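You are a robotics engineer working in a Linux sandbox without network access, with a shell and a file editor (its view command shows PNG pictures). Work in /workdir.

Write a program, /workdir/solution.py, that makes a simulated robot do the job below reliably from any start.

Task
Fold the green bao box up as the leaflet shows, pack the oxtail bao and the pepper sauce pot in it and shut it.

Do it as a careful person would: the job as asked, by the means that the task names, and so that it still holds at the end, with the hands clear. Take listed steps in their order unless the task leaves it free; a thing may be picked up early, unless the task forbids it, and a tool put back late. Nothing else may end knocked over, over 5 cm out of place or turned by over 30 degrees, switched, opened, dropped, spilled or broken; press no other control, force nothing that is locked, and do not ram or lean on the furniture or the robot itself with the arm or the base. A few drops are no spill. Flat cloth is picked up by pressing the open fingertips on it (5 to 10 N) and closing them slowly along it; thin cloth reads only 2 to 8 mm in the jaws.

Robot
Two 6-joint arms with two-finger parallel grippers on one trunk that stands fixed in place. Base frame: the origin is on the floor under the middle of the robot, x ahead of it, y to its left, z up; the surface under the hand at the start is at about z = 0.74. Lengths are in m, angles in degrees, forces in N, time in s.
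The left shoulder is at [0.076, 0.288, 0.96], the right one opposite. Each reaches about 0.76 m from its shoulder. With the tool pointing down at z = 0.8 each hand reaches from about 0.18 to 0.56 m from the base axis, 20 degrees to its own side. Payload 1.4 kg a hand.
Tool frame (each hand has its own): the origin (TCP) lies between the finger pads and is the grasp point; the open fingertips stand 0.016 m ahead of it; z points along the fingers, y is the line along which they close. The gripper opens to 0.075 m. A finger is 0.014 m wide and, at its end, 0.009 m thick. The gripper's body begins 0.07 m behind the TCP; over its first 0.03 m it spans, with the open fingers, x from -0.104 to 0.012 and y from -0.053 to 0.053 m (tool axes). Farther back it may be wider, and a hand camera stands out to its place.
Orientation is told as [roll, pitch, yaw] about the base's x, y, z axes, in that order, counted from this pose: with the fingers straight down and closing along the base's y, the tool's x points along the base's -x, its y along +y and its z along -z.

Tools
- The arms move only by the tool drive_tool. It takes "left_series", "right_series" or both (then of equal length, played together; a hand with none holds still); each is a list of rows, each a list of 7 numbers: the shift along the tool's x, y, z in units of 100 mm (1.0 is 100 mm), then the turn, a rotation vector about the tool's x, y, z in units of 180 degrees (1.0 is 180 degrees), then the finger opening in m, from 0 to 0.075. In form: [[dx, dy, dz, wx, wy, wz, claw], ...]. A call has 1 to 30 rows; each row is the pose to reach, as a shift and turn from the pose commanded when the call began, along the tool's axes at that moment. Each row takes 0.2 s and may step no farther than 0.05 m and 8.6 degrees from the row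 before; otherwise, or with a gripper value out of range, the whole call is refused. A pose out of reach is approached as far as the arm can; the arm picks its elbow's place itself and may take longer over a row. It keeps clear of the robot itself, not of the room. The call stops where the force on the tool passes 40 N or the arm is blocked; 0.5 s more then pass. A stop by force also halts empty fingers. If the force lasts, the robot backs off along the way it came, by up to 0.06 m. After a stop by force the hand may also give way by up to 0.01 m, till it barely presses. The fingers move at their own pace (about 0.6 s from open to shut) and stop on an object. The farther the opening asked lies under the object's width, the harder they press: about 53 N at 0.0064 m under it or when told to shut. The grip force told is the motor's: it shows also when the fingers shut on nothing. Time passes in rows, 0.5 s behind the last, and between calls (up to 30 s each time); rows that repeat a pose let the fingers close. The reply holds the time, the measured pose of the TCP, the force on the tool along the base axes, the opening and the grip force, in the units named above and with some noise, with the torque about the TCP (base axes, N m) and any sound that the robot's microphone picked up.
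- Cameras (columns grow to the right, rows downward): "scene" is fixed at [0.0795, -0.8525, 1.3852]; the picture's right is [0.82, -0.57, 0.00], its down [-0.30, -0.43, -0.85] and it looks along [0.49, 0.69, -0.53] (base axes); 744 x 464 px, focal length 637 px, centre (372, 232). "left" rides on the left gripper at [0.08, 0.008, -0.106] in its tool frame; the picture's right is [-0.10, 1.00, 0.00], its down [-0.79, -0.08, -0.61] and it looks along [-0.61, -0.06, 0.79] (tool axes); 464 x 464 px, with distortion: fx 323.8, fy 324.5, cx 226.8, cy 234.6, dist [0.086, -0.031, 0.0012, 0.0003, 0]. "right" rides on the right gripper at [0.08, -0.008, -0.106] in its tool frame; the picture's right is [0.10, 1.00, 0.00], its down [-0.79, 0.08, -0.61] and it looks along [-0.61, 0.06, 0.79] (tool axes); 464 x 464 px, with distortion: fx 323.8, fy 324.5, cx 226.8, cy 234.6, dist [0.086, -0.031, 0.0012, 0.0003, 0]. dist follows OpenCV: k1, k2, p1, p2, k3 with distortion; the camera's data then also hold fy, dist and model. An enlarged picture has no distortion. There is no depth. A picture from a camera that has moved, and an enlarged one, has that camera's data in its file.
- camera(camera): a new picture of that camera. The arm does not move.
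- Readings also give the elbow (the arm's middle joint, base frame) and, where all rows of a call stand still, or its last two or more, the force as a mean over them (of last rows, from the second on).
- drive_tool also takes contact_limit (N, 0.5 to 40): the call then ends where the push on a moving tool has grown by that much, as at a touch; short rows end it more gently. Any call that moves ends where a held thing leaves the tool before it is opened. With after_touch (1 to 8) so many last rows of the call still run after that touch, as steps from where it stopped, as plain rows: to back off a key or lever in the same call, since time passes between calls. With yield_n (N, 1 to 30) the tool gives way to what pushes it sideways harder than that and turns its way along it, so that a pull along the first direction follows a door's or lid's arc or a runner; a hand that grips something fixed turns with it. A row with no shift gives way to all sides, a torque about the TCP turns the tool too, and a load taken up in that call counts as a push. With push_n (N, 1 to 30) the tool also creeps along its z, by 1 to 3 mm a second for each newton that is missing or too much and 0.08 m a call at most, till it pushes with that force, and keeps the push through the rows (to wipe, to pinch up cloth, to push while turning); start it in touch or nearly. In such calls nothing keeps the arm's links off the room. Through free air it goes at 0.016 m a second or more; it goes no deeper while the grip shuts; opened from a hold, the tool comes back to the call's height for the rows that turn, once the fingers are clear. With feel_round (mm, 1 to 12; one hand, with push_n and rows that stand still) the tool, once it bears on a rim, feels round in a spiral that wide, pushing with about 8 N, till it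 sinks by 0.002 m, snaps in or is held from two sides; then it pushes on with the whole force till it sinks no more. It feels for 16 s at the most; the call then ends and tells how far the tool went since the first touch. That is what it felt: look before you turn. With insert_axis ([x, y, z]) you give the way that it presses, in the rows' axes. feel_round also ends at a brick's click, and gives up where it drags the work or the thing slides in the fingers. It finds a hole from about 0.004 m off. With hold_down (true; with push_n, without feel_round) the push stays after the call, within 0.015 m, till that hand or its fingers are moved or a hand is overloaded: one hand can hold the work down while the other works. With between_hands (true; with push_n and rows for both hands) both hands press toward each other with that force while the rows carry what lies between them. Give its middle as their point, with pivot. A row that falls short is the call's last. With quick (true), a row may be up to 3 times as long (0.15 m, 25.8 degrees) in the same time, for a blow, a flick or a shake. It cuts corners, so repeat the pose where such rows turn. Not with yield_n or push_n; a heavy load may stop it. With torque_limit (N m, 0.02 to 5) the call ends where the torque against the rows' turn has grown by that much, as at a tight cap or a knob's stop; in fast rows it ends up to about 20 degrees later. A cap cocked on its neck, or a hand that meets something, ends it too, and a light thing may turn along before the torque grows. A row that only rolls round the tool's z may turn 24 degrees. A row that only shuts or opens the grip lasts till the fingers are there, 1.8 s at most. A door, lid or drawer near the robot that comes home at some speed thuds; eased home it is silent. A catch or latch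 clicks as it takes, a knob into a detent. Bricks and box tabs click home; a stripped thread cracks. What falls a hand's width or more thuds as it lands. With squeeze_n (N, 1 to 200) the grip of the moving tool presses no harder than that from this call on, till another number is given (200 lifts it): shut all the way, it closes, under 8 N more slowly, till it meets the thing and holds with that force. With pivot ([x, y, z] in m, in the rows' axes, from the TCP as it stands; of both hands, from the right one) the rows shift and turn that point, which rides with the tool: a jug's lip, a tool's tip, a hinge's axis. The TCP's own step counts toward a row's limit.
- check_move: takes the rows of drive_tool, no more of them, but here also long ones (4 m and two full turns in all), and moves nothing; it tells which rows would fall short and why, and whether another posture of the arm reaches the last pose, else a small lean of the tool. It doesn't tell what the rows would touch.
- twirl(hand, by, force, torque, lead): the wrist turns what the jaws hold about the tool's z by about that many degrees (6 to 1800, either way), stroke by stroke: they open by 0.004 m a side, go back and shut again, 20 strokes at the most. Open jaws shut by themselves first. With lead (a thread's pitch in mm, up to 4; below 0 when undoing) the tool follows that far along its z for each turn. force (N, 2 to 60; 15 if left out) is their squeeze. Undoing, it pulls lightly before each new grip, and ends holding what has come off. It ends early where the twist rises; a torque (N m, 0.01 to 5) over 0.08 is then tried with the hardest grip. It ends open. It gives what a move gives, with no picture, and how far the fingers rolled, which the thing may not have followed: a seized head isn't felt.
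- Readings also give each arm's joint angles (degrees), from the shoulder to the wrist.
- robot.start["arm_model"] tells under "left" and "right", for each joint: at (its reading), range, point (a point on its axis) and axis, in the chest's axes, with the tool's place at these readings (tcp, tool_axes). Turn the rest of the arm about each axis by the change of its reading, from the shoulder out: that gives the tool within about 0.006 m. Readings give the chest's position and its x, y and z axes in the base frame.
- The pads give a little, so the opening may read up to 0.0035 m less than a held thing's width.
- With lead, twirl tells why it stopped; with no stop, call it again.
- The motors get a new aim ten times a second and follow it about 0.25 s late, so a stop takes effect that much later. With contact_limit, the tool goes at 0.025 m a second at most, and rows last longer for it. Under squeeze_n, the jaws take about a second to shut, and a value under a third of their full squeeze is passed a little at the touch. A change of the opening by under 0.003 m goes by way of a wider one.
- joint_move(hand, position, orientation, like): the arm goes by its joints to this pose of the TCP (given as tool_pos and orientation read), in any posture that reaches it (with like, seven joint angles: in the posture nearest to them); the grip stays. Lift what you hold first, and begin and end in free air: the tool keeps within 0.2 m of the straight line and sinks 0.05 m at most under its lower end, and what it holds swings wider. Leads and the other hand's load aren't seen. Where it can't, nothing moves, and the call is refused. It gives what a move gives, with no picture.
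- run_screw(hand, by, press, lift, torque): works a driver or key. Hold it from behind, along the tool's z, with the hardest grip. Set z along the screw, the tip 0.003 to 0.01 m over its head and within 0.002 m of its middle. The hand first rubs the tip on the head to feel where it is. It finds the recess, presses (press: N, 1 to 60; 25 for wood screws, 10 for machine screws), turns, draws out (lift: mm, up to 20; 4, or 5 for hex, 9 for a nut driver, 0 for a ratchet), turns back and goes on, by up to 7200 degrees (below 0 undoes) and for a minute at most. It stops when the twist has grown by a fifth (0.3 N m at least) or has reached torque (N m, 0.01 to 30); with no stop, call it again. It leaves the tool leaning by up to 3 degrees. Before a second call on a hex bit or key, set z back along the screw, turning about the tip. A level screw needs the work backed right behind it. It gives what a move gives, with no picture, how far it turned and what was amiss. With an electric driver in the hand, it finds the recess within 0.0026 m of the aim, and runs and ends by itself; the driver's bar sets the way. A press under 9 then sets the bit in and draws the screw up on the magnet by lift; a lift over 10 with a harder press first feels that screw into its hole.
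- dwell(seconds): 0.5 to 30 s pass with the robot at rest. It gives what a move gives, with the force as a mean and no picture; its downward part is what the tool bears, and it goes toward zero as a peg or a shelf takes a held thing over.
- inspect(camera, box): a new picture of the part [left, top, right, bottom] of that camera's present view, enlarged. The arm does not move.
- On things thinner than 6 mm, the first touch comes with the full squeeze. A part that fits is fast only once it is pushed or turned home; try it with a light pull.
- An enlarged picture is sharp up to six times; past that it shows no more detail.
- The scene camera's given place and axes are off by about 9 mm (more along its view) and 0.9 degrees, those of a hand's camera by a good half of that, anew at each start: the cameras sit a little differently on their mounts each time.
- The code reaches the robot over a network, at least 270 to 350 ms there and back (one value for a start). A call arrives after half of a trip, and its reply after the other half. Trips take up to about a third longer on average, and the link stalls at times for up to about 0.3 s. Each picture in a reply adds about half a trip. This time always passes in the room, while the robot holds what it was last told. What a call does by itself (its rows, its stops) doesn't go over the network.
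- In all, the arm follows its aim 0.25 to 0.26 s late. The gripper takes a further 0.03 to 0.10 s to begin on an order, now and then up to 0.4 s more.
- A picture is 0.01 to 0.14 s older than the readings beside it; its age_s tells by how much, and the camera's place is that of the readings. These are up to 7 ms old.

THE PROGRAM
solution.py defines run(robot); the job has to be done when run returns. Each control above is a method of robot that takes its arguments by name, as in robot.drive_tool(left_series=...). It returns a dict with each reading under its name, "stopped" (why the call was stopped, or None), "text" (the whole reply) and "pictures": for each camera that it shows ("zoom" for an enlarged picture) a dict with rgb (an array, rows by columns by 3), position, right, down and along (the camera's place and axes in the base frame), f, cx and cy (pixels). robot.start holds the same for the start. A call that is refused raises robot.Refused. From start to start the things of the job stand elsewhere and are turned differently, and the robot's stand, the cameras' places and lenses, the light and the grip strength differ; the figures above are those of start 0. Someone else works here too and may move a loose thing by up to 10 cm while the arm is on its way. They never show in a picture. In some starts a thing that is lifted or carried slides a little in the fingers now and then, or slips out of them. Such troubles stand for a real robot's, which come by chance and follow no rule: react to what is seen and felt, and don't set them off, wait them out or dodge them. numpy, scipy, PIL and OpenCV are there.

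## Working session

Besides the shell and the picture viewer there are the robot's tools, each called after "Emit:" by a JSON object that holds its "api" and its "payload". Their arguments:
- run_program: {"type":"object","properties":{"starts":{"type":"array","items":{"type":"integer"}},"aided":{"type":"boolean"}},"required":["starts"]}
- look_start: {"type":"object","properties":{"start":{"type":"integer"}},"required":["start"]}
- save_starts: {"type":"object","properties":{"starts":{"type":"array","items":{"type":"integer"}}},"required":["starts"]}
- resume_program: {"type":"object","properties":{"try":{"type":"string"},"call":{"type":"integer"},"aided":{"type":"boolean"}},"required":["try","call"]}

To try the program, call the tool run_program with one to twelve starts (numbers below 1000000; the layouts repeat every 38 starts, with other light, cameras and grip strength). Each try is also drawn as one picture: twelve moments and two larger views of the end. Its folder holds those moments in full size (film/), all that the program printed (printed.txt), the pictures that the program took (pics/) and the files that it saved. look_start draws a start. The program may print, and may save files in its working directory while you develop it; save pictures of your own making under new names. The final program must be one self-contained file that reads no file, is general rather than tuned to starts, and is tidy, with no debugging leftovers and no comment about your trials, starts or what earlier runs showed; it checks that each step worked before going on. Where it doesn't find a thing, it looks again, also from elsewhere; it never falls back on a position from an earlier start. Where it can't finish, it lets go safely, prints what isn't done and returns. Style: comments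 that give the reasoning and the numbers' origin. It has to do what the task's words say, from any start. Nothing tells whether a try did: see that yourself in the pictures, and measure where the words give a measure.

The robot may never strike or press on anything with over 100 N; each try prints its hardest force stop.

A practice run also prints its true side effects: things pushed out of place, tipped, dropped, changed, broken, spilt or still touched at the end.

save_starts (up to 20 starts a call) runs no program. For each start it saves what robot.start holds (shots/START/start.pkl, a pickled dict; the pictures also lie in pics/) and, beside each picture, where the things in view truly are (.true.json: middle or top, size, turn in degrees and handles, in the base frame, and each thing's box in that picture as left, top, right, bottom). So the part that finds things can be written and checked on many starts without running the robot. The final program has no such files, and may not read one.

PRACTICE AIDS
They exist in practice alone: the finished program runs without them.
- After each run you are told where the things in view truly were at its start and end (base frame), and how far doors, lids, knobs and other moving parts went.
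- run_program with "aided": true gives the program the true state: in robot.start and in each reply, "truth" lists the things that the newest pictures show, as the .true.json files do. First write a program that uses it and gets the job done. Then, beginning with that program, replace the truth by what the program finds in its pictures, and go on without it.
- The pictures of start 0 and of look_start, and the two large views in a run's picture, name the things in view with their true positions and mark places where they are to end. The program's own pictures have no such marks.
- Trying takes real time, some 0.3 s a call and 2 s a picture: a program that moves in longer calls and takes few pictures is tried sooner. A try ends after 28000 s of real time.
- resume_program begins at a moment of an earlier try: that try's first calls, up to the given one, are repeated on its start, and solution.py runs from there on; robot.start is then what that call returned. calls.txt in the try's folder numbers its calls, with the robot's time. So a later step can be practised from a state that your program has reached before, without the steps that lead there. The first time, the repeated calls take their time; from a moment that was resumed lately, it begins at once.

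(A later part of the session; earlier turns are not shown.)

Emit:
{"api": "run_program", "payload": {"starts": [1,4,6,9], "aided": true}}

```text
start 1: the program ran to its end; ended at 1048 s after 431 calls; force stops 0; side effects: none; picture: runs/081_start1/film.png
truly, at the start (base frame, m): green bao box middle [0.349, 0.079, 0.741], turned -90.0 degrees; oxtail bao middle [0.521, 0.306, 0.761], turned -117.0 degrees; green bao box inside top [0.353, 0.079, 0.742], turned -90.0 degrees; pepper sauce pot middle [0.292, -0.232, 0.756], turned 165.0 degrees; green bao box right front ear middle [0.26, -0.033, 0.741], turned to -0.0 degrees (shut 90.0, open 0.0); green bao box right outer wall middle [0.348, -0.045, 0.741], turned to -0.0 degrees (shut 90.0, open 0.0); green bao box right wall top middle [0.348, -0.081, 0.741], turned to 0.0 degrees (shut 90.0, open 0.0); green bao box right inner wall middle [0.347, -0.116, 0.741], turned to 0.0 degrees (shut 90.0, open 0.0); green bao box front wall middle [0.26, 0.08, 0.741], turned to 0.0 degrees (shut 90.0, open 0.0); green bao box right back ear middle [0.436, -0.035, 0.741], turned to 0.0 degrees (shut 90.0, open 0.0); green bao box back wall middle [0.438, 0.079, 0.741], turned to -0.0 degrees (shut 90.0, open 0.0); green bao box left front ear middle [0.262, 0.193, 0.741], turned to -0.0 degrees (shut 90.0, open 0.0); green bao box left outer wall middle [0.35, 0.204, 0.741], turned to -0.0 degrees (shut 90.0, open 0.0); green bao box right lid wing middle [0.527, -0.03, 0.741], turned to 0.0 degrees (shut 90.0, open 0.0); green bao box lid middle [0.527, 0.078, 0.741], turned to -0.0 degrees (shut 90.0, open 0.0); green bao box left back ear middle [0.438, 0.192, 0.741], turned to 0.0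 degrees (shut 90.0, open 0.0)
truly, at the end (base frame, m): green bao box middle [0.401, -0.002, 0.741], turned -90.0 degrees; oxtail bao middle [0.376, 0.5, 0.761], turned 175.0 degrees; green bao box inside top [0.405, -0.002, 0.742], turned -90.0 degrees; pepper sauce pot middle [0.367, -0.401, 0.756], turned 165.0 degrees; green bao box right lid wing middle [0.468, -0.11, 0.863], turned to 0.2 degrees (shut 90.0, open 0.0); green bao box left wall top middle [0.401, 0.131, 0.796], turned to 29.6 degrees (shut 90.0, open 0.0); green bao box left lid wing middle [0.471, 0.105, 0.863], turned to -8.1 degrees (shut 90.0, open 0.0); green bao box left inner wall middle [0.401, 0.102, 0.812], turned to 73.9 degrees (shut 90.0, open 0.0); green bao box right inner wall middle [0.402, -0.198, 0.741], turned to 0.0 degrees (shut 90.0, open 0.0); green bao box right wall top middle [0.402, -0.163, 0.741], turned to 0.1 degrees (shut 90.0, open 0.0); green bao box left outer wall middle [0.401, 0.11, 0.767], turned to 51.2 degrees (shut 90.0, open 0.0); green bao box right front ear middle [0.367, -0.091, 0.775], turned to 90.4 degrees (shut 90.0, open 0.0); green bao box right back ear middle [0.436, -0.091, 0.775], turned to 88.3 degrees (shut 90.0, open 0.0); green bao box left front ear middle [0.366, 0.087, 0.775], turned to 88.3 degrees (shut 90.0, open 0.0); green bao box right outer wall middle [0.402, -0.127, 0.741], turned to 0.0 degrees (shut 90.0, open 0.0); green bao box left back ear middle [0.435, 0.088, 0.775], turned to 86.3 degrees (shut 90.0, open 0.0)
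truly, parts that move: green bao box right front ear turns from 90 (shut) to 0 (open) degrees: -0 at the start, -7 to 167.8 on the way, 90.4 at the end; green bao box right outer wall turns from 90 (shut) to 0 (open) degrees: -0 at the start, -0.8 to 4 on the way, 0 at the end; green bao box right wall top turns from 90 (shut) to 0 (open) degrees: 0 at the start, -0.5 to 1.2 on the way, 0.1 at the end; green bao box right inner wall turns from 90 (shut) to 0 (open) degrees: 0 at the start, 0 to 0.6 on the way, 0 at the end; green bao box front wall turns from 90 (shut) to 0 (open) degrees: 0 at the start, 0 to 144.2 on the way, 83.5 at the end; green bao box right back ear turns from 90 (shut) to 0 (open) degrees: 0 at the start, -14.3 to 165 on the way, 88.3 at the end; green bao box back wall turns from 90 (shut) to 0 (open) degrees: -0 at the start, -0 to 147.5 on the way, 91.6 at the end; green bao box left front ear turns from 90 (shut) to 0 (open) degrees: -0 at the start, -7 to 165.3 on the way, 88.3 at the end

start 4: the program ran to its end; ended at 1121 s after 499 calls; force stops 1, the hardest at 40 N; side effects: none; picture: runs/081_start4/film.png
truly, at the start (base frame, m): green bao box middle [0.426, -0.018, 0.741], turned -96.0 degrees; oxtail bao middle [0.406, 0.343, 0.761], turned -74.0 degrees; green bao box inside top [0.43, -0.019, 0.742], turned -96.0 degrees; pepper sauce pot middle [0.55, -0.415, 0.756], turned -19.0 degrees; square allspice jar middle [0.595, -0.77, 0.79], turned -82.0 degrees; green bao box right inner wall middle [0.404, -0.212, 0.741], turned to 0.0 degrees (shut 90.0, open 0.0); green bao box left inner wall middle [0.447, 0.176, 0.741], turned to 0.0 degrees (shut 90.0, open 0.0); green bao box right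 wall top middle [0.408, -0.177, 0.741], turned to 0.0 degrees (shut 90.0, open 0.0); green bao box left wall top middle [0.444, 0.141, 0.741], turned to 0.0 degrees (shut 90.0, open 0.0)
truly, at the end (base frame, m): green bao box middle [0.382, -0.004, 0.741], turned -87.0 degrees; green bao box left wall top middle [0.377, 0.085, 0.808], turned to 84.3 degrees (shut 90.0, open 0.0); green bao box right wall top middle [0.387, -0.092, 0.808], turned to 87.6 degrees (shut 90.0, open 0.0); green bao box left lid wing middle [0.372, 0.078, 0.796], turned to 91.4 degrees (shut 90.0, open 0.0); green bao box right lid wing middle [0.382, -0.087, 0.796], turned to 89.0 degrees (shut 90.0, open 0.0); green bao box left outer wall middle [0.377, 0.087, 0.775], turned to 89.6 degrees (shut 90.0, open 0.0); green bao box right outer wall middle [0.388, -0.095, 0.775], turned to 89.6 degrees (shut 90.0, open 0.0); green bao box left inner wall middle [0.377, 0.082, 0.776], turned to 95.1 degrees (shut 90.0, open 0.0); green bao box right inner wall middle [0.387, -0.089, 0.775], turned to 91.8 degrees (shut 90.0, open 0.0); green bao box right front ear middle [0.353, -0.094, 0.775], turned to 89.8 degrees (shut 90.0, open 0.0); green bao box left front ear middle [0.342, 0.083, 0.775], turned to 89.6 degrees (shut 90.0, open 0.0); green bao box lid middle [0.383, -0.004, 0.82], turned to 75.8 degrees (shut 90.0, open 0.0); green bao box tuck flap middle [0.328, -0.007, 0.802], turned to 98.1 degrees (shut 90.0, open 0.0); green bao box back wall middle [0.437, 0.0, 0.775], turned to 91.1 degrees (shut 90.0, open 0.0); green bao box front wall middle [0.323, -0.007, 0.774], turned to 83.5 degrees (shut 90.0, open 0.0); leaflet middle [0.732, -0.371, 0.873], turned -96.0 degrees
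truly, parts that move: green bao box right inner wall turns from 90 (shut) to 0 (open) degrees: 0 at the start, 0 to 101.6 on the way, 91.8 at the end; green bao box left inner wall turns from 90 (shut) to 0 (open) degrees: 0 at the start, 0 to 135.6 on the way, 95.1 at the end; green bao box right wall top turns from 90 (shut) to 0 (open) degrees: 0 at the start, -0.5 to 92.8 on the way, 87.6 at the end; green bao box left wall top turns from 90 (shut) to 0 (open) degrees: 0 at the start, -0.5 to 87.6 on the way, 84.3 at the end; green bao box front wall turns from 90 (shut) to 0 (open) degrees: 0 at the start, 0 to 144.9 on the way, 83.5 at the end; green bao box left front ear turns from 90 (shut) to 0 (open) degrees: -0 at the start, -8.1 to 163.5 on the way, 89.6 at the end; green bao box left outer wall turns from 90 (shut) to 0 (open) degrees: -0 at the start, -0.6 to 90.4 on the way, 89.6 at the end; green bao box right front ear turns from 90 (shut) to 0 (open) degrees: -0 at the start, -8.2 to 163.7 on the way, 89.8 at the end

start 6: the program ran to its end; ended at 1172 s after 506 calls; force stops 0; side effects: none; picture: runs/081_start6/film.png
truly, at the start (base frame, m): green bao box middle [0.362, 0.111, 0.741], turned -110.0 degrees; oxtail bao middle [0.299, 0.465, 0.761], turned 6.0 degrees; green bao box inside top [0.366, 0.11, 0.742], turned -110.0 degrees; pepper sauce pot middle [0.505, -0.122, 0.756], turned 105.0 degrees; green bao box left front ear middle [0.318, 0.247, 0.741], turned to -0.0 degrees (shut 90.0, open 0.0); green bao box left wall top middle [0.416, 0.262, 0.741], turned to 0.0 degrees (shut 90.0, open 0.0); green bao box left inner wall middle [0.428, 0.295, 0.741], turned to 0.0 degrees (shut 90.0,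 open 0.0); green bao box left outer wall middle [0.404, 0.228, 0.741], turned to -0.0 degrees (shut 90.0, open 0.0); green bao box left back ear middle [0.483, 0.188, 0.741], turned to 0.0 degrees (shut 90.0, open 0.0); green bao box front wall middle [0.278, 0.141, 0.741], turned to 0.0 degrees (shut 90.0, open 0.0); green bao box back wall middle [0.446, 0.081, 0.741], turned to -0.0 degrees (shut 90.0, open 0.0); green bao box left lid wing middle [0.566, 0.152, 0.741], turned to 0.0 degrees (shut 90.0, open 0.0); green bao box right front ear middle [0.241, 0.034, 0.741], turned to -0.0 degrees (shut 90.0, open 0.0); green bao box lid middle [0.529, 0.051, 0.741], turned to -0.0 degrees (shut 90.0, open 0.0); green bao box right outer wall middle [0.32, -0.006, 0.741], turned to -0.0 degrees (shut 90.0, open 0.0); green bao box right back ear middle [0.406, -0.025, 0.741], turned to 0.0 degrees (shut 90.0, open 0.0)
truly, at the end (base frame, m): green bao box middle [0.379, -0.011, 0.741], turned -93.0 degrees; green bao box left wall top middle [0.383, 0.078, 0.808], turned to 84.9 degrees (shut 90.0, open 0.0); green bao box right wall top middle [0.374, -0.099, 0.808], turned to 88.1 degrees (shut 90.0, open 0.0); green bao box left outer wall middle [0.383, 0.08, 0.775], turned to 89.6 degrees (shut 90.0, open 0.0); green bao box left lid wing middle [0.386, 0.072, 0.781], turned to 89.4 degrees (shut 90.0, open 0.0); green bao box right outer wall middle [0.374, -0.102, 0.775], turned to 89.6 degrees (shut 90.0, open 0.0); green bao box right lid wing middle [0.377, -0.094, 0.781], turned to 89.2 degrees (shut 90.0, open 0.0); green bao box left inner wall middle [0.383, 0.075, 0.775], turned to 94.5 degrees (shut 90.0, open 0.0); green bao box right inner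 wall middle [0.374, -0.096, 0.775], turned to 91.3 degrees (shut 90.0, open 0.0); green bao box left front ear middle [0.348, 0.08, 0.775], turned to 89.5 degrees (shut 90.0, open 0.0); green bao box right front ear middle [0.339, -0.097, 0.775], turned to 89.6 degrees (shut 90.0, open 0.0); green bao box lid middle [0.381, -0.011, 0.806], turned to 93.5 degrees (shut 90.0, open 0.0); green bao box back wall middle [0.435, -0.013, 0.775], turned to 88.7 degrees (shut 90.0, open 0.0); green bao box tuck flap middle [0.326, -0.008, 0.773], turned to 85.9 degrees (shut 90.0, open 0.0); green bao box front wall middle [0.319, -0.008, 0.774], turned to 83.5 degrees (shut 90.0, open 0.0); leaflet middle [0.728, -0.267, 0.873], turned -100.0 degrees
truly, parts that move: green bao box left front ear turns from 90 (shut) to 0 (open) degrees: -0 at the start, -7 to 163.7 on the way, 89.5 at the end; green bao box left wall top turns from 90 (shut) to 0 (open) degrees: 0 at the start, -0.4 to 87.7 on the way, 84.9 at the end; green bao box left inner wall turns from 90 (shut) to 0 (open) degrees: 0 at the start, 0 to 136.6 on the way, 94.5 at the end; green bao box left outer wall turns from 90 (shut) to 0 (open) degrees: -0 at the start, -0.7 to 90.4 on the way, 89.6 at the end; green bao box left back ear turns from 90 (shut) to 0 (open) degrees: 0 at the start, -12 to 164 on the way, 89.5 at the end; green bao box front wall turns from 90 (shut) to 0 (open) degrees: 0 at the start, 0 to 144.3 on the way, 83.5 at the end; green bao box back wall turns from 90 (shut) to 0 (open) degrees: -0 at the start, -0 to 146.4 on the way, 88.7 at the end; green bao box left lid wing turns from 90 (shut) to 0 (open) degrees: 0 at the start, -38.9 to 165.3 on the way, 89.4 at the end

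start 9: the program ran to its end; ended at 1319 s after 560 calls; force stops 0; side effects: none; picture: runs/081_start9/film.png
truly, at the start (base frame, m): green bao box middle [0.392, 0.109, 0.741], turned -101.0 degrees; oxtail bao middle [0.52, 0.366, 0.761], turned -9.0 degrees; green bao box inside top [0.396, 0.109, 0.742], turned -101.0 degrees; pepper sauce pot middle [0.51, -0.288, 0.756], turned -129.0 degrees; green bao box right inner wall middle [0.353, -0.082, 0.741], turned to 0.0 degrees (shut 90.0, open 0.0); green bao box right wall top middle [0.36, -0.048, 0.741], turned to 0.0 degrees (shut 90.0, open 0.0); green bao box right outer wall middle [0.367, -0.013, 0.741], turned to -0.0 degrees (shut 90.0, open 0.0); green bao box right front ear middle [0.283, 0.016, 0.741], turned to -0.0 degrees (shut 90.0, open 0.0); green bao box right back ear middle [0.456, -0.019, 0.741], turned to 0.0 degrees (shut 90.0, open 0.0); green bao box front wall middle [0.305, 0.127, 0.741], turned to 0.0 degrees (shut 90.0, open 0.0); green bao box right lid wing middle [0.546, -0.032, 0.741], turned to 0.0 degrees (shut 90.0, open 0.0); green bao box back wall middle [0.48, 0.092, 0.741], turned to -0.0 degrees (shut 90.0, open 0.0); green bao box left inner wall middle [0.431, 0.301, 0.741], turned to 0.0 degrees (shut 90.0, open 0.0); green bao box lid middle [0.566, 0.074, 0.741], turned to -0.0 degrees (shut 90.0, open 0.0); green bao box left wall top middle [0.424, 0.266, 0.741], turned to 0.0 degrees (shut 90.0, open 0.0); green bao box left front ear middle [0.328, 0.238, 0.741], turned to -0.0 degrees (shut 90.0, open 0.0)
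truly, at the end (base frame, m): green bao box middle [0.371, -0.012, 0.741], turned -95.0 degrees; green bao box left wall top middle [0.379, 0.076, 0.808], turned to 88.4 degrees (shut 90.0, open 0.0); green bao box right wall top middle [0.364, -0.101, 0.808], turned to 88.7 degrees (shut 90.0, open 0.0); green bao box left lid wing middle [0.385, 0.069, 0.783], turned to 89.5 degrees (shut 90.0, open 0.0); green bao box right lid wing middle [0.371, -0.096, 0.783], turned to 89.1 degrees (shut 90.0, open 0.0); green bao box left outer wall middle [0.379, 0.078, 0.775], turned to 89.6 degrees (shut 90.0, open 0.0); green bao box right back ear middle [0.398, -0.104, 0.775], turned to 89.5 degrees (shut 90.0, open 0.0); green bao box right outer wall middle [0.364, -0.103, 0.775], turned to 89.6 degrees (shut 90.0, open 0.0); green bao box left back ear middle [0.413, 0.073, 0.775], turned to 89.5 degrees (shut 90.0, open 0.0); green bao box left inner wall middle [0.379, 0.073, 0.775], turned to 91.0 degrees (shut 90.0, open 0.0); green bao box right inner wall middle [0.364, -0.098, 0.775], turned to 90.7 degrees (shut 90.0, open 0.0); green bao box left front ear middle [0.344, 0.079, 0.775], turned to 89.5 degrees (shut 90.0, open 0.0); green bao box right front ear middle [0.33, -0.098, 0.775], turned to 89.5 degrees (shut 90.0, open 0.0); green bao box lid middle [0.379, -0.013, 0.808], turned to 94.8 degrees (shut 90.0, open 0.0); green bao box back wall middle [0.43, -0.017, 0.774], turned to 84.8 degrees (shut 90.0, open 0.0); green bao box tuck flap middle [0.321, -0.008, 0.778], turned to 83.8 degrees (shut 90.0, open 0.0)
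truly, parts that move: green bao box right inner wall turns from 90 (shut) to 0 (open) degrees: 0 at the start, -0.4 to 106.7 on the way, 90.7 at the end; green bao box right wall top turns from 90 (shut) to 0 (open) degrees: 0 at the start, -0.6 to 95 on the way, 88.7 at the end; green bao box right outer wall turns from 90 (shut) to 0 (open) degrees: -0 at the start, -0.2 to 90.1 on the way, 89.6 at the end; green bao box right front ear turns from 90 (shut) to 0 (open) degrees: -0 at the start, -7.5 to 165.1 on the way, 89.5 at the end; green bao box right back ear turns from 90 (shut) to 0 (open) degrees: 0 at the start, -14.5 to 159.2 on the way, 89.5 at the end; green bao box front wall turns from 90 (shut) to 0 (open) degrees: 0 at the start, 0 to 144.5 on the way, 84 at the end; green bao box right lid wing turns from 90 (shut) to 0 (open) degrees: 0 at the start, 0 to 163.7 on the way, 89.1 at the end; green bao box back wall turns from 90 (shut) to 0 (open) degrees: -0 at the start, -0 to 147.6 on the way, 84.8 at the end
```

```bash
cd /workdir && cat sum.sh && for s in 1 4; do echo "=== $s"; cat runs/081_start$s/sum.txt | cut -c1-190 | grep -v -e 'calib' -e 'find_blank'; done
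```

```text
#!/bin/bash
# sum.sh [run number] [grep -v pattern]: the summaries of a batch
cd /workdir; N=${1:-$(ls runs | tail -1 | cut -d_ -f1)}
for R in runs/${N}_*; do echo "#### $R"; grep -v "${2:-^$}" $R/sum.txt | cut -c1-${W:-170}; done
=== 1
#0 STAGE get ready
#44 survey 18 (359,78,-1.2) true (349,79,0.0) scene fix [0.024, 1.659]
#83   see (357,77,-1.3) lfe=-5 lbe=-7 lo=-2 li=4 lw=-4 rfe=-2 ro=-2 ri=2 q89 | err 2.0 0.6 TRUE lfe:-0 lbe:0 li:0 lw:0
#83 drag  t=144 real=218
#91   see (371,21,12.4) lo=-0 li=1 q89 | err 2.3 0.3 TRUE lfe:0 lbe:0 lw:0
#133 survey 17 (371,23,12.4) true (362,24,13.0) scene fix [0.025, 1.723]
#134 STAGE fold the back wall up
#137   see (372,21,12.4) lfe=-4 lbe=-2 lw=-2 q91 | err 1.6 0.2 TRUE lfe:0
#137 raise_back  t=266 real=384
#151   see (372,20,12.4) lfe=-8 lbe=-7 li=4 lw=20 q87 | err 2.6 0.3 TRUE lfe:0 lbe:0 li:0
#151 raise_back  t=303 real=432
#172   see (371,20,13.2) back=41 lfe=-5 lbe=-2 li=3 lw=-9 ri=-0 q84 | err 3.2 0.2
#172 overfold_back  t=352 real=516
#185   see (369,21,13.7) back=84 lbe=1 lo=1 li=0 q90 | err 2.8 0.1
#185 STAGE fold the front wall up
#185 drag  t=390 real=581
#193   see (400,4,1.9) back=78 lfe=-4 lbe=-1 lo=-2 li=4 lw=-12 ro=-2 ri=3 q91 | err 1.9 0.3 TRUE lfe:0 li:0
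#193 overfold_front  t=413 real=618
#208   see (401,4,2.4) front=34 lfe=0 rfe=2 ri=1 q93 | err 1.8 0.1 TRUE li:0
#208 overfold_front  t=447 real=672
#219   see (402,3,2.7) front=84 lfe=-3 lo=0 li=1 rfe=-2 ri=3 q95 | err 2.4 0.4
#219 STAGE fold the ears in
#219 fold_ears right t=480 real=725
#225   see (404,4,2.5) li=-3 ro=0 ri=1 q96 | err 1.9 0.0
#236   see (416,13,6.7) back=57 rbe=19 q91 | err 2.5 0.1
#248   see (416,10,5.2) back=62 rbe=88 ri=4 q95 | err 2.1 0.3 TRUE ri:0
#256   see (417,10,5.1) lo=-2 li=4 rfe=91 ro=-0 ri=1 q94 | err 2.1 0.3
#262   see (416,10,5.0) front=85 lfe=-3 lo=1 li=0 ro=-2 ri=3 q94 | err 2.2 0.3
#262 fold_ears left t=588 real=955
#268   see (416,11,4.9) lo=-2 li=6 ro=1 ri=-2 q96 | err 1.1 0.3 TRUE li:0
#279   see (416,12,5.0) lbe=87 ri=-5 q95 | err 0.8 0.4 TRUE li:0 ri:0
#287   see (417,11,4.5) lfe=89 li=2 ri=-7 q95 | err 1.0 0.2 TRUE ri:0
#293   see (418,11,4.5) li=4 ro=-0 ri=0 q93 | err 1.1 0.2 TRUE li:0
#293 STAGE fold and lock the side walls
#293 fold_side left t=662 real=1121
#299   see (418,12,4.4)  q92 | err 0.7 0.7
#310   see (418,11,4.4) lt=6 li=23 q90 | err 1.2 0.3 TRUE li:8
#319   see (419,13,3.9) lo=34 lt=10 li=30 rfe=98 ri=-4 q83 | err 0.7 0.6 TRUE lt:24 li:10 rfe:90 ri:0 8s
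#326   see (417,12,5.0) front=80 back=91 lid=1 lbe=89 lw=-9 rbe=99 ro=3 q83 | err 1.5 0.4 TRUE front:85 lt:24 li:10 rfe:90 rbe:89 ri:0
#346   see (420,14,4.4) front=85 back=84 lid=-3 lfe=91 lbe=83 lo=51 lt=37 li=71 rfe=91 rbe=89 ro=1 ri=-1 q87 | err 1.2 0.4 TRUE lfe:87 lt:43 li:66 7s
#346 fold_side left t=807 real=1404
#352   see (419,14,4.3) front=81 rfe=103 rbe=84 ro=-1 q83 | err 0.9 0.5 TRUE front:85 lt:43 li:66 rfe:89 rbe:88
#359   see (418,14,4.8) back=94 lbe=89 rfe=96 rbe=89 ro=1 q82 | err 1.2 0.2 TRUE front:84 lid:1 lt:43 li:65 rfe:89
#361   RETREAT Stopped('the side wall is stuck')
#367   see (422,12,3.2) front=85 back=85 lid=-0 lbe=84 lt=32 li=63 rfe=91 q88 | err 0.8 0.3 TRUE lfe:88 li:67 8s
#367 slide  t=872 real=1537
#377   see (408,-0,0.2) lfe=89 lbe=86 q87 | err 0.9 0.1 TRUE li:66
#377 fold_side left t=896 real=1573
#383   see (408,0,0.1) front=79 rfe=98 rbe=94 q83 | err 1.4 0.2 TRUE front:84 li:66 rfe:90 rbe:88
#390   see (407,-0,0.5) front=84 back=91 tuck=-2 lw=-10 rfe=94 ro=2 q89 | err 1.2 0.3 TRUE li:66 rfe:89 rbe:89
#410   see (409,-2,0.3) back=84 lid=-2 tuck=-0 lt=38 li=72 rfe=92 rbe=89 q86 | err 0.9 0.3 9s
#410 fold_side left t=980 real=1753
#416   see (408,-1,0.2) front=79 rfe=101 rbe=92 q84 | err 1.4 0.3 TRUE front:84 rfe:90
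#423   see (407,-2,0.9) back=92 lid=1 rbe=94 ro=2 q83 | err 1.0 0.3 TRUE front:83 rfe:90 rbe:90
#425   RETREAT Stopped('the side wall is stuck')
#431   see (410,-5,-0.8) front=84 back=85 lbe=89 lt=35 li=68 rfe=92 rbe=89 q87 | err 1.1 0.5 TRUE lt:30 li:74
#431 FAILED Failure('the left side wall is not locked') t=1046 real=1875
#431   RETREAT Failure('the left side wall is not locked')
=== 4
#0 STAGE get ready
#42 survey 17 (420,-13,-5.9) true (426,-18,-6.0) scene fix [0.026, 1.11]
#49   item bao (390,365,88.0) 0.631 true (399,347,-73.9)
#85   see (419,-13,-5.9) lid=2 tuck=-2 lfe=-2 lo=-2 li=4 q95 | err 1.2 0.3 TRUE li:0
#85 drag  t=138 real=215
#93   see (383,16,13.1) li=1 q93 | err 0.4 0.7
#135 survey 16 (382,16,13.2) true (389,11,13.0) scene fix [0.027, 1.113]
#136 STAGE fold the back wall up
#139   see (382,16,13.2)  q96 | err 0.4 0.6
#139 raise_back  t=257 real=379
#153   see (382,16,13.1) lw=22 q94 | err 0.4 0.6
#153 raise_back  t=293 real=428
#174   see (382,16,13.4) back=41 lbe=0 lw=-3 rw=1 q87 | err 1.3 0.2
#174 overfold_back  t=340 real=511
#187   see (381,16,13.6) back=83 q93 | err 1.4 0.3
#187 STAGE fold the front wall up
#187 drag  t=379 real=575
#195   see (401,4,2.6) back=79 li=1 q94 | err 0.3 0.5
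#195 overfold_front  t=401 real=613
#210   see (402,3,2.7) front=35 lfe=1 lo=-2 li=4 rfe=2 q92 | err 0.5 0.3 TRUE li:0
#210 overfold_front  t=435 real=667
#221   see (401,2,2.8) front=85 lfe=-1 li=2 rfe=-2 q95 | err 0.8 0.4
#221 STAGE fold the ears in
#221 fold_ears right t=468 real=720
#227   see (403,3,3.3) lfe=1 li=4 q96 | err 1.0 0.4 TRUE li:0
#238   see (403,3,3.6) back=58 li=2 rbe=91 q91 | err 0.9 0.3
#246   see (404,4,4.0) li=4 rfe=89 rbe=88 q92 | err 0.8 0.5
#252   see (405,5,4.4) li=1 q94 | err 1.1 0.4
#252 fold_ears left t=539 real=880
#258   see (405,6,4.2)  q94 | err 1.4 0.1
#269   see (405,6,4.2) back=62 lbe=87 li=4 q97 | err 1.5 0.2 TRUE li:0
#277   see (407,5,3.7) lfe=89 li=1 q97 | err 1.3 0.4
#283   see (407,5,3.8) li=4 rfe=89 q96 | err 0.4 0.4 TRUE li:0
#283 STAGE fold and lock the side walls
#283 fold_side left t=610 real=1034
#289   see (406,6,3.7) rfe=87 ro=-2 q98 | err 1.0 0.1
#300   see (406,5,3.7) lo=0 lt=6 li=24 ro=2 q94 | err 1.3 0.3
#309   see (407,7,3.8) lo=34 lt=9 li=28 rbe=86 ro=7 q94 | err 1.0 0.5 TRUE ro:0
#312     erect_back:1427 stopped in row 2 (right hand): the force on the tool passed its limit at 40 N (the readings are from after the stop); the commanded pose is now the measured one {'st
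#312   RETREAT Stopped('stopped in row 2 (right hand): the force on the tool passed its limit at 40 N (the readings are from after the 
#320   see (402,8,7.8) back=85 lid=1 rfe=89 rbe=88 ro=1 q92 | err 0.8 0.3 8s
#320 slide  t=701 real=1207
#330   see (405,0,0.1)  q95 | err 0.3 0.3
#330 fold_side left t=724 real=1243
#336   see (405,1,0.0) rfe=86 rbe=86 q94 | err 1.1 0.4
#343   see (404,0,0.1) back=91 rfe=88 rbe=96 q92 | err 0.9 0.1 TRUE rbe:90
#352     lock_side:1467 None {'heard': 'click, click'}
#360   see (405,1,0.3) lo=91 lt=87 li=93 rbe=89 ro=-2 ri=5 rw=0 q90 | err 0.9 0.4 TRUE ri:0
#360 fold_side right t=806 real=1394
#366   see (405,0,0.3) ro=0 ri=0 q90 | err 0.8 0.6
#377   see (406,1,0.5) rt=5 ri=20 q88 | err 1.3 0.3
#386   see (408,-1,1.5) ro=35 rt=7 ri=26 q83 | err 0.5 0.5 TRUE ri:21
#389   see (407,-1,1.0)  q83 | err 1.1 0.2 TRUE ri:21
#396     lock_side:1467 None {'heard': 'click, click'}
#404   see (408,2,1.7) ro=91 rt=87 ri=93 q83 | err 1.1 0.3
#404 STAGE pack the bao and the pot
#424   see (404,2,3.7)  q83 | err 0.9 0.1
#444   see (402,2,2.8)  q83 | err 0.6 0.4
#444 STAGE fold the lid's wings and tuck
#444 fold_lid_flaps left t=983 real=1715
#450   see (413,4,3.0) lid=5 tuck=43 q77 | err 1.2 0.6
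#458   see (410,2,3.3) back=93 lid=0 tuck=45 lw=90 rw=-1 q76 | err 1.5 0.5 TRUE lid:4 tuck:40
#463   see (410,2,3.1) back=91 q80 | err 1.5 0.4
#463 fold_lid_flaps right t=1034 real=1828
#468   see (411,1,3.3) lo=88 q78 | err 1.6 0.3 TRUE tuck:41
#476   see (408,2,3.8) back=93 lid=-5 tuck=49 rw=90 q77 | err 1.6 0.5 TRUE lid:-0 tuck:44
#481   see (409,4,3.8) tuck=46 lo=91 q81 | err 1.4 0.4
#481 STAGE shut the lid
#481 shut_lid  t=1080 real=1925
#499   see (374,-0,3.9) back=89 lid=94 tuck=84 lo=88 rw=87 q67 | err 1.7 0.3
#499 DONE t=1120 real=1998 cpu=189
```

```bash
cd /workdir && for s in 4 6 9; do echo "=== $s"; sed -n '/STAGE shut the lid/,$p' runs/081_start$s/log.txt | cut -c1-170; done
```

```text
=== 4
== STAGE shut the lid
== shut_lid  t=1080 real=1925
#482 shut_lid:1751 L [66, 53, 256] F [-3, 1, -2] w32.6 R [67, -49, 256] F [-3, -1, -2] w32.5 
#483 both:1748 L [55, 54, 209] F [2, 0, 0] w41.0 R [55, -52, 209] F [3, 0, 1] w40.7 
#484 both:1748 L [46, 54, 205] F [1, 0, 0] w45.9 R [46, -52, 205] F [1, -1, 0] w45.5 lid=5 tuck=47
#485 both:1748 L [42, 54, 194] F [1, 0, 2] w47.3 R [41, -52, 194] F [1, -1, 1] w47.7 tuck=68
#486 both:1748 L [32, 54, 180] F [0, 1, 1] w42.0 R [32, -52, 179] F [0, 0, 0] w43.1 lid=10 tuck=88
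#487 both:1748 L [10, 51, 159] F [1, -1, 1] w29.9 R [10, -50, 158] F [1, 0, 1] w29.9 lid=17 tuck=113
#488 both:1748 L [-10, 52, 132] F [2, 0, 1] w29.7 R [-11, -51, 132] F [1, -1, 0] w31.1 lid=37 tuck=127
#489 both:1748 L [-26, 52, 109] F [1, -1, 1] w31.7 R [-26, -51, 108] F [1, 0, 0] w31.2 lid=55 tuck=124
       pepper sauce pot [0.418, -0.05, 0.759] 9.0 0
#490 both:1748 L [-37, 52, 92] F [-1, 0, 2] w37.3 R [-36, -52, 90] F [1, -1, 2] w37.5 lid=68 tuck=113 box(421,-2,2.5)
#491 both:1748 L [-39, 52, 82] F [2, 0, 0] w40.2 R [-39, -52, 82] F [-1, -1, 2] w40.6 lid=74 tuck=105
#492 both:1748 L [-38, 51, 81] F [0, 0, 4] w42.0 R [-37, -50, 80] F [0, -1, 5] w41.6 tuck=108 box(424,-2,2.8)
       oxtail bao [0.386, 0.029, 0.772] -83.0 15
       pepper sauce pot [0.389, -0.052, 0.767] 9.0 15
#493 both:1748 L [-39, 50, 81] F [2, 2, 3] w69.8 R [-38, -49, 79] F [2, -1, 2] w69.6 lid=78 box(411,-3,2.8) TILT 15
       oxtail bao [0.366, 0.029, 0.766] -84.0 2
       pepper sauce pot [0.368, -0.052, 0.762] 10.0 2
#494 both:1748 L [-18, 48, 80] F [-2, 2, 8] w70.5 R [-17, -48, 79] F [-1, -1, 7] w70.4 lid=80 tuck=102 box(383,-3,3.5) TILT 2
#495 both:1748 L [-32, 53, 134] F [1, 0, -2] w70.0 R [-31, -52, 134] F [-3, -1, -1] w69.5 lid=76 tuck=98
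#496 home:658 L [29, 218, 168] F [-1, 0, 0] w75.0 R [1, -223, 170] F [-1, 0, -1] w74.6 
==   see (374,-0,3.9) back=89 lid=94 tuck=84 lo=88 rw=87 q67 | err 1.7 0.3
== DONE t=1120 real=1998 cpu=189
=== 6
== STAGE shut the lid
== shut_lid  t=1132 real=1979
#489 shut_lid:1751 L [73, 53, 253] F [-3, 1, -3] w32.8 R [70, -54, 255] F [-2, -1, -1] w32.6 
#490 both:1748 L [62, 52, 209] F [4, 0, 1] w40.8 R [59, -52, 209] F [3, 0, 0] w41.3 lid=3
#491 both:1748 L [53, 52, 206] F [1, 0, 1] w45.7 R [51, -53, 204] F [2, 1, 0] w45.5 lid=6 tuck=46
#492 both:1748 L [47, 52, 195] F [2, 1, 2] w48.0 R [45, -52, 194] F [0, -1, 0] w47.6 lid=8 tuck=63
#493 both:1748 L [37, 52, 181] F [3, 0, 1] w42.2 R [35, -52, 179] F [1, -1, 2] w42.5 lid=12 tuck=85
#494 both:1748 L [13, 50, 161] F [1, 0, 2] w30.2 R [13, -51, 159] F [2, 0, 1] w29.9 lid=18 tuck=110
#495 both:1748 L [-8, 48, 135] F [1, 0, 1] w31.7 R [-9, -49, 132] F [1, 0, 1] w30.8 lid=38 tuck=119
#496 both:1748 L [-25, 49, 113] F [1, 0, 1] w31.5 R [-26, -50, 111] F [1, 1, 0] w30.8 lid=55
#497 both:1748 L [-36, 49, 93] F [0, 0, 2] w36.2 R [-36, -52, 91] F [0, 0, 0] w36.3 lid=69 tuck=107 box(421,-11,-2.8)
       oxtail bao [0.419, 0.025, 0.763] -87.0 0
#498 both:1748 L [-40, 49, 85] F [0, 1, 4] w39.7 R [-40, -53, 83] F [0, -1, 2] w40.0 lid=75 tuck=98 box(424,-11,-2.8)
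#499 both:1748 L [-38, 47, 81] F [0, 1, 4] w39.8 R [-37, -50, 78] F [0, 0, 1] w40.0 lid=77 tuck=104
       oxtail bao [0.387, 0.025, 0.771] -88.0 16
       pepper sauce pot [0.381, -0.059, 0.766] 130.0 16
#500 both:1748 L [-40, 47, 81] F [1, 1, 3] w69.6 R [-40, -49, 78] F [1, -1, 2] w69.5 lid=80 tuck=99 box(413,-12,-3.1) TILT 16
       oxtail bao [0.358, 0.026, 0.763] -88.0 0
       pepper sauce pot [0.351, -0.058, 0.758] 131.0 0
#501 both:1748 L [-20, 49, 73] F [-1, 0, 4] w69.7 R [-20, -50, 71] F [-1, 0, 4] w69.6 lid=94 box(379,-11,-3.2)
#502 both:1748 L [-26, 53, 135] F [-2, 1, -1] w69.7 R [-26, -53, 135] F [0, 0, -2] w69.6 
#503 home:658 L [12, 224, 169] F [-1, -1, 0] w75.0 R [19, -220, 169] F [-1, 0, -1] w75.0 
==   see (373,-2,-1.1) front=93 back=87 lid=94 tuck=100 rt=81 rw=95 q79 | err 1.1 0.1 TRUE rt:88 rw:89 13s
== DONE t=1170 real=2059 cpu=205
=== 9
== STAGE shut the lid
== shut_lid  t=1282 real=2379
#543 shut_lid:1751 L [82, 54, 256] F [-6, 2, -3] w28.7 R [84, -52, 255] F [-1, -1, -1] w29.6 
#544 both:1748 L [72, 55, 212] F [2, -1, 0] w37.7 R [72, -52, 211] F [4, 1, 1] w38.5 lid=5
#545 both:1748 L [68, 54, 208] F [-1, 1, 0] w45.5 R [67, -51, 207] F [2, 0, 0] w45.6 tuck=45
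#546 both:1748 L [61, 54, 199] F [1, 1, 3] w47.8 R [61, -51, 197] F [1, 0, 1] w47.4 lid=7 tuck=63
#547 both:1748 L [53, 54, 185] F [0, 1, 2] w42.7 R [54, -51, 182] F [1, 0, 2] w43.2 tuck=85
#548 both:1748 L [29, 53, 165] F [1, 0, 2] w30.2 R [29, -51, 163] F [1, 1, 1] w29.4 lid=16 tuck=109
#549 both:1748 L [4, 51, 143] F [-1, 0, 2] w29.3 R [5, -51, 140] F [1, 0, 0] w29.4 lid=36 tuck=118
#550 both:1748 L [-15, 51, 121] F [1, 0, 2] w29.7 R [-15, -51, 117] F [2, 0, 0] w29.4 lid=54 box(411,-16,-3.8)
#551 both:1748 L [-28, 51, 102] F [0, -1, -1] w34.2 R [-28, -53, 100] F [0, 0, 0] w33.8 lid=68 tuck=109 box(414,-16,-3.5)
       oxtail bao [0.413, 0.021, 0.763] -87.0 0
#552 both:1748 L [-34, 52, 92] F [-1, -1, 1] w35.7 R [-34, -54, 89] F [0, 0, 0] w35.6 lid=76 tuck=97 box(415,-16,-4.4)
#553 both:1748 L [-38, 52, 82] F [1, 0, 1] w35.5 R [-38, -54, 79] F [1, 0, 0] w35.7 lid=83 tuck=91
       oxtail bao [0.379, 0.023, 0.77] -89.0 14
       pepper sauce pot [0.363, -0.07, 0.764] -106.0 14
#554 both:1748 L [-37, 50, 82] F [1, 1, 2] w70.0 R [-35, -54, 79] F [1, 0, 0] w70.3  box(402,-16,-5.7) TILT 14
       oxtail bao [0.352, 0.027, 0.763] -88.0 0
       pepper sauce pot [0.341, -0.067, 0.758] -104.0 0
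#555 both:1748 L [-19, 52, 74] F [0, 0, 1] w70.3 R [-18, -55, 73] F [1, 0, 0] w70.4 lid=95 box(371,-12,-4.7)
#556 both:1748 L [-17, 54, 143] F [1, 0, -1] w70.3 R [-12, -55, 143] F [1, 0, 0] w70.4 
#557 home:658 L [13, 226, 170] F [-1, -1, 0] w75.3 R [31, -220, 169] F [-2, -1, 0] w75.0 
==   see (369,-1,-2.1) lid=96 tuck=88 lw=83 rw=87 q69 | err 1.0 0.2 TRUE lw:90
== DONE t=1318 real=2435 cpu=258
```

```bash
cd /workdir && for s in 6 9; do echo "=== $s"; cat runs/081_start$s/sum.txt | cut -c1-150 | grep -v -e 'calib' -e 'find_blank' | sed -n '/STAGE fold and lock/,/STAGE shut/p'; done; grep -h -e RETREAT -e item -e 'stopped' runs/081_start[69]/sum.txt | cut -c1-150
```

```text
=== 6
#306 STAGE fold and lock the side walls
#306 fold_side left t=692 real=1160
#312   see (413,3,1.3) lo=-2 li=5 q96 | err 1.4 0.0 TRUE li:0
#323   see (413,2,1.3) lo=0 lt=6 li=24 q94 | err 1.0 0.1
#332   see (414,5,1.0) lo=35 lt=9 li=29 rfe=82 rbe=85 q91 | err 0.9 0.3
#339   see (412,4,1.0) back=91 lid=-0 rfe=86 rbe=92 ro=3 q88 | err 1.0 0.6
#348     lock_side:1467 None {'heard': 'click, click'}
#356   see (414,5,0.9) lo=91 lt=87 li=93 rfe=89 rbe=88 ro=0 rw=-1 q89 | err 1.1 0.0
#356 fold_side right t=825 real=1412
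#362   see (414,3,0.9)  q92 | err 1.1 0.2
#373   see (414,4,1.1) rt=6 ri=23 q91 | err 1.1 0.3 TRUE ri:16
#382   see (416,2,1.9) ro=35 ri=25 q89 | err 1.2 0.3 TRUE rt:10 ri:18
#385   see (417,3,2.0)  q92 | err 0.8 0.2 TRUE rt:10 ri:18
#393     lock_side:1467 None {'heard': 'click, click'}
#401   see (418,6,2.4) back=89 ro=91 rt=87 ri=93 q84 | err 0.5 0.2
#401 STAGE pack the bao and the pot
#421   see (417,6,2.3) ro=86 rt=84 q79 | err 1.3 0.3 TRUE ro:90 rt:88
#441   see (417,6,2.3)  q79 | err 0.9 0.2 TRUE ro:90 rt:88
#441 STAGE fold the lid's wings and tuck
#441 fold_lid_flaps left t=1012 real=1735
#447   see (432,9,1.8) lid=3 tuck=43 q78 | err 0.8 0.4 TRUE tuck:39 ro:90 rt:88
#455   see (427,6,1.5) lid=-1 tuck=46 lw=88 q82 | err 1.1 0.4 TRUE tuck:41 ro:90 rt:88
#460   see (427,5,1.5)  q82 | err 2.1 0.1 TRUE ro:90 rt:88
#460 slide  t=1064 real=1849
#470   see (411,-3,-0.3) ro=91 q83 | err 1.3 0.0 TRUE rt:88
#470 fold_lid_flaps right t=1086 real=1884
#475   see (411,-3,-0.3) tuck=47 ro=86 q79 | err 1.6 0.3 TRUE rt:88
#483   see (411,-1,0.0) lid=-3 tuck=49 lo=89 rw=92 q77 | err 1.7 0.2 TRUE tuck:44 rt:88
#488   see (412,-0,0.1) tuck=46 lo=91 ro=91 q82 | err 1.5 0.3 TRUE rt:88
#488 STAGE shut the lid
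=== 9
#350 STAGE fold and lock the side walls
#350 fold_side left t=809 real=1422
#356   see (404,7,-0.2) tuck=-1 li=-2 rbe=90 ro=2 rw=39 q89 | err 3.8 0.0 TRUE rbe:84
#367   see (404,7,-0.4) lt=6 li=23 ro=5 q89 | err 3.3 0.2 TRUE li:6 rbe:84 ro:0 ri:-0
#376   see (406,9,-0.9) lo=31 lt=8 li=27 q86 | err 4.0 0.1 TRUE lt:24 li:8 rbe:84 ro:0 ri:0
#383   see (405,10,-0.0) back=87 lw=-3 ro=14 rw=19 q86 | err 2.8 0.1 TRUE lt:24 li:8 ro:0 ri:-0
#392     lock_side:1467 None {'heard': 'click, click'}
#400   see (413,4,3.6) lbe=90 lo=91 lt=87 li=93 rbe=85 ro=-1 ri=1 rw=34 q83 | err 2.6 0.3 9s
#400 fold_side right t=938 real=1686
#406   see (412,2,3.5)  q87 | err 1.4 0.4
#417   see (411,3,3.6) tuck=-2 lo=89 rt=6 ri=24 rw=45 q87 | err 1.9 0.4 TRUE ri:19 6s
#426   see (413,2,4.2) lid=-3 ro=35 rw=56 q79 | err 1.8 0.3 TRUE rt:13 ri:20 7s
#429   see (411,3,3.5) lo=82 q82 | err 1.9 0.6 TRUE lo:90 rt:13 ri:20
#437     lock_side:1467 None {'heard': 'click, click'}
#445   see (415,14,5.6) back=85 lo=91 rbe=90 ro=91 rt=87 ri=93 rw=77 q76 | err 3.0 0.2 10s
#445 STAGE pack the bao and the pot
#448   item bao (409,498,0.0) 0.613 true (410,489,4.4)
#465   see (415,14,5.7) ro=88 q78 | err 3.0 0.1
#485   see (417,38,9.8) rw=60 q78 | err 3.3 0.1 9s
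#485 STAGE fold the lid's wings and tuck
#485 slide  t=1144 real=2081
#495   see (410,2,-0.1) ro=91 q75 | err 3.2 0.2
#495 fold_lid_flaps left t=1168 real=2122
#501   see (436,5,0.5) lid=11 tuck=37 q73 | err 5.2 0.4 TRUE lt:88
#509   see (427,1,-0.5) lid=7 tuck=41 lw=90 q73 | err 4.2 0.2
#514   see (426,-1,-0.5) lid=2 q72 | err 2.5 0.0
#514 slide  t=1218 real=2237
#524   see (407,-2,-0.3)  q72 | err 1.9 0.1
#524 fold_lid_flaps right t=1238 real=2274
#529   see (407,-5,-0.4)  q71 | err 1.8 0.0
#537   see (406,-5,-0.8) lo=88 rw=91 q74 | err 2.1 0.3
#542   see (406,-3,-0.8)  q72 | err 1.7 0.4
#542 STAGE shut the lid
#49   item bao (495,392,168.0) 0.537 true (499,392,-6.2)
#448   item bao (409,498,0.0) 0.613 true (410,489,4.4)
```

```bash
cd /workdir && sed -n '/^== fold_side left t=662/,/^== fold_side left t=807/p' runs/081_start1/log.txt | cut -c1-170; echo; sed -n '/^== fold_side left t=807/,/^== slide/p' runs/081_start1/log.txt | grep -e roll -e RETREAT | cut -c1-170;  sed -n '/^== fold_side left t=896/,/^== fold_side left t=980/p' runs/081_start1/log.txt | grep -e roll -e lock -e erect| cut -c1-170
```

```text
== fold_side left t=662 real=1121
#294 go_astride:1477 R [-8, -89, 80] F [-1, -1, 0] w60.0 
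#295 go_astride:1478 R [8, -88, 25] F [-1, 0, 0] w60.0 
#296 fold_side:1485 R [9, -88, 15] F [1, 1, 0] w14.3 
#297 fold_side:1486 R [4, -88, 1] F [0, 1, 15] w14.3 
==   see (418,12,4.4)  q92 | err 0.7 0.7
#300 hook:1183 L [6, 239, 92] F [-4, 1, -1] w0.0 
#301 hook:1185 L [5, 239, 8] F [1, -1, 0] w0.0 
#302 hook:1186 L [4, 239, -2] F [1, 0, 6] w0.0 
#303 hook:1187 L [3, 231, -2] F [-1, 5, 2] w0.0 
#304 hook:1188 L [3, 230, 15] F [-1, 2, -1] w0.0 lo=3 lt=4 li=4
#305 hook:1194 L [2, 179, 66] F [-2, 2, 1] w0.0 lo=-0 lt=53 li=25
#306 hook:1195 L [5, 235, 66] F [1, 0, -1] w0.0 lt=22 li=8
#307 raise_side:1397 L [10, 249, 87] F [4, 1, 0] w0.0 
#308 home:658 L [-10, 210, 172] F [-1, 0, -1] w74.7 
==   see (418,11,4.4) lt=6 li=23 q90 | err 1.2 0.3 TRUE li:8
#311 raise_side:1405 L [-7, 228, 47] F [-2, 0, 1] w24.0 
#312 raise_side:1406 L [-9, 191, 22] F [-1, 1, 0] w24.0 
#313 raise_side:1407 L [-7, 191, 22] F [0, -1, 1] w1.4 li=10
#314 raise_side:1409 L [0, 94, 109] F [0, 2, 1] w1.5 lo=75 li=7 box(407,13,7.0)
#315 raise_side:1410 L [1, 138, 96] F [-1, 0, -1] w1.4 lo=50 li=10 box(410,15,5.1)
#316 raise_side:1411 L [-3, 143, 142] F [-1, 0, -2] w30.3 lo=36
#317 home:658 L [-13, 208, 169] F [-1, 1, -1] w74.8 
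==   see (419,13,3.9) lo=34 lt=10 li=30 rfe=98 ri=-4 q83 | err 0.7 0.6 TRUE lt:24 li:10 rfe:90 ri:0 8s
#320 erect_back:1425 L [130, 172, 67] F [-6, -2, 1] w0.3 
#321 erect_back:1426 L [66, 87, 95] F [-2, 0, 0] w0.3 back=92 lid=2 lbe=88 lw=-0
#322 erect_back:1427 R [4, -90, 2] F [-2, -3, 16] w1.3 lw=-3 box(408,15,6.2)
#323 erect_back:1429 L [100, 181, 86] F [2, 1, -1] w0.3 lw=-8
#324 home:658 L [-7, 208, 169] F [1, 0, 1] w75.1 
==   see (417,12,5.0) front=80 back=91 lid=1 lbe=89 lw=-9 rbe=99 ro=3 q83 | err 1.5 0.4 TRUE front:85 lt:24 li:10 rfe:90 rbe:89 ri:0
#327 roll_side:1439 L [8, 186, 34] F [0, 0, 0] w0.3 
#328 roll_side:1440 L [14, 70, 40] F [0, 1, 2] w38.6 lo=90 lt=68 li=67 box(410,14,5.1)
#329 lock_side:1455 L [13, 73, 33] F [2, -1, 0] w39.7 li=74
#330 lock_side:1456 L [10, 77, 30] F [0, 1, 1] w23.7 li=90
#331 lock_side:1457 L [30, 85, 17] F [0, -1, 0] w23.7 li=101
#332 lock_side:1459 L [32, 87, 16] F [0, 0, 2] w5.8 li=113
#333 lock_side:1467 L [31, 90, 10] F [0, 1, 19] w5.8 lt=70 li=110
#334 lock_side:1467 L [30, 92, 8] F [-1, 1, 22] w5.8 
#335 lock_side:1467 L [29, 93, 6] F [1, 3, 27] w6.3 lt=73 li=107
#336 lock_side:1467 L [28, 91, 4] F [-1, 2, 20] w6.3 
#337 lock_side:1467 L [26, 94, 2] F [2, -1, 25] w6.3 
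#338 lock_side:1467 L [25, 94, 0] F [3, 0, 28] w6.3 
#339 lock_side:1470 L [32, 84, 22] F [1, 0, -1] w29.7 lt=64 li=102
#340 lock_side:1472 L [-32, 87, 122] F [0, 0, -1] w49.5 lo=51 lt=44 li=66
#341 home:658 L [-11, 209, 170] F [0, -1, 0] w75.1 lid=-1
#342 leave_ears:1385 R [-34, -89, 121] F [2, 1, 0] w49.8 back=84 box(411,17,5.5)
#343 home:658 R [-48, -232, 168] F [1, 0, 0] w74.6 lbe=86
==   see (420,14,4.4) front=85 back=84 lid=-3 lfe=91 lbe=83 lo=51 lt=37 li=71 rfe=91 rbe=89 ro=1 ri=-1 q87 | err 1.2 0.4 TRUE lfe:87 lt:43 li:66 7s
== fold_side left t=807 real=1404

#360 roll_side:1439 L [8, 117, 58] F [-1, 0, 0] w75.0 
#361 roll_side:1440 L [18, 72, 54] F [-3, 3, 9] w41.1 lfe=95 lo=86 lt=6 li=114 rbe=90 box(413,14,3.8)
==   RETREAT Stopped('the side wall is stuck')
#384 erect_back:1425 L [115, 173, 77] F [-2, 0, 1] w0.0 
#385 erect_back:1426 L [67, 88, 95] F [0, 0, -1] w0.0 back=92 lbe=89 lw=-0
#386 erect_back:1427 R [6, -90, 2] F [0, 1, 15] w1.0 
#387 erect_back:1429 L [96, 184, 86] F [1, 1, 0] w0.0 lw=-8
#391 roll_side:1439 L [8, 116, 57] F [-1, 1, 2] w75.2 
#392 roll_side:1440 L [19, 72, 46] F [-1, 1, 3] w40.2 lo=87 lt=18 li=112 rbe=90
#393 lock_side:1455 L [21, 72, 42] F [0, -1, 3] w40.1 li=117
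#394 lock_side:1456 L [14, 77, 34] F [0, 1, 2] w24.4 lo=90 lt=41 li=114
#395 lock_side:1457 L [32, 86, 16] F [0, -1, 1] w24.4 lt=50 li=120
#396 lock_side:1459 L [32, 87, 16] F [-1, -1, 0] w6.0 lt=54 li=126
#397 lock_side:1467 L [32, 90, 10] F [-2, 1, 18] w6.1 lt=58 li=122
#398 lock_side:1467 L [29, 93, 7] F [-2, 0, 23] w6.2 lt=67 li=113
#399 lock_side:1467 L [29, 93, 6] F [0, 2, 28] w6.3 lt=72 li=108
#400 lock_side:1467 L [28, 92, 4] F [-1, 1, 21] w6.3 
#401 lock_side:1467 L [26, 93, 2] F [2, -1, 26] w6.3 lt=74 li=106
#402 lock_side:1467 L [26, 95, 0] F [1, 0, 29] w6.4 
#403 lock_side:1470 L [34, 86, 23] F [-1, 0, 0] w29.7 lt=61
#404 lock_side:1472 L [-32, 89, 120] F [-1, 1, -2] w49.4 lo=51 lt=40 li=72
```

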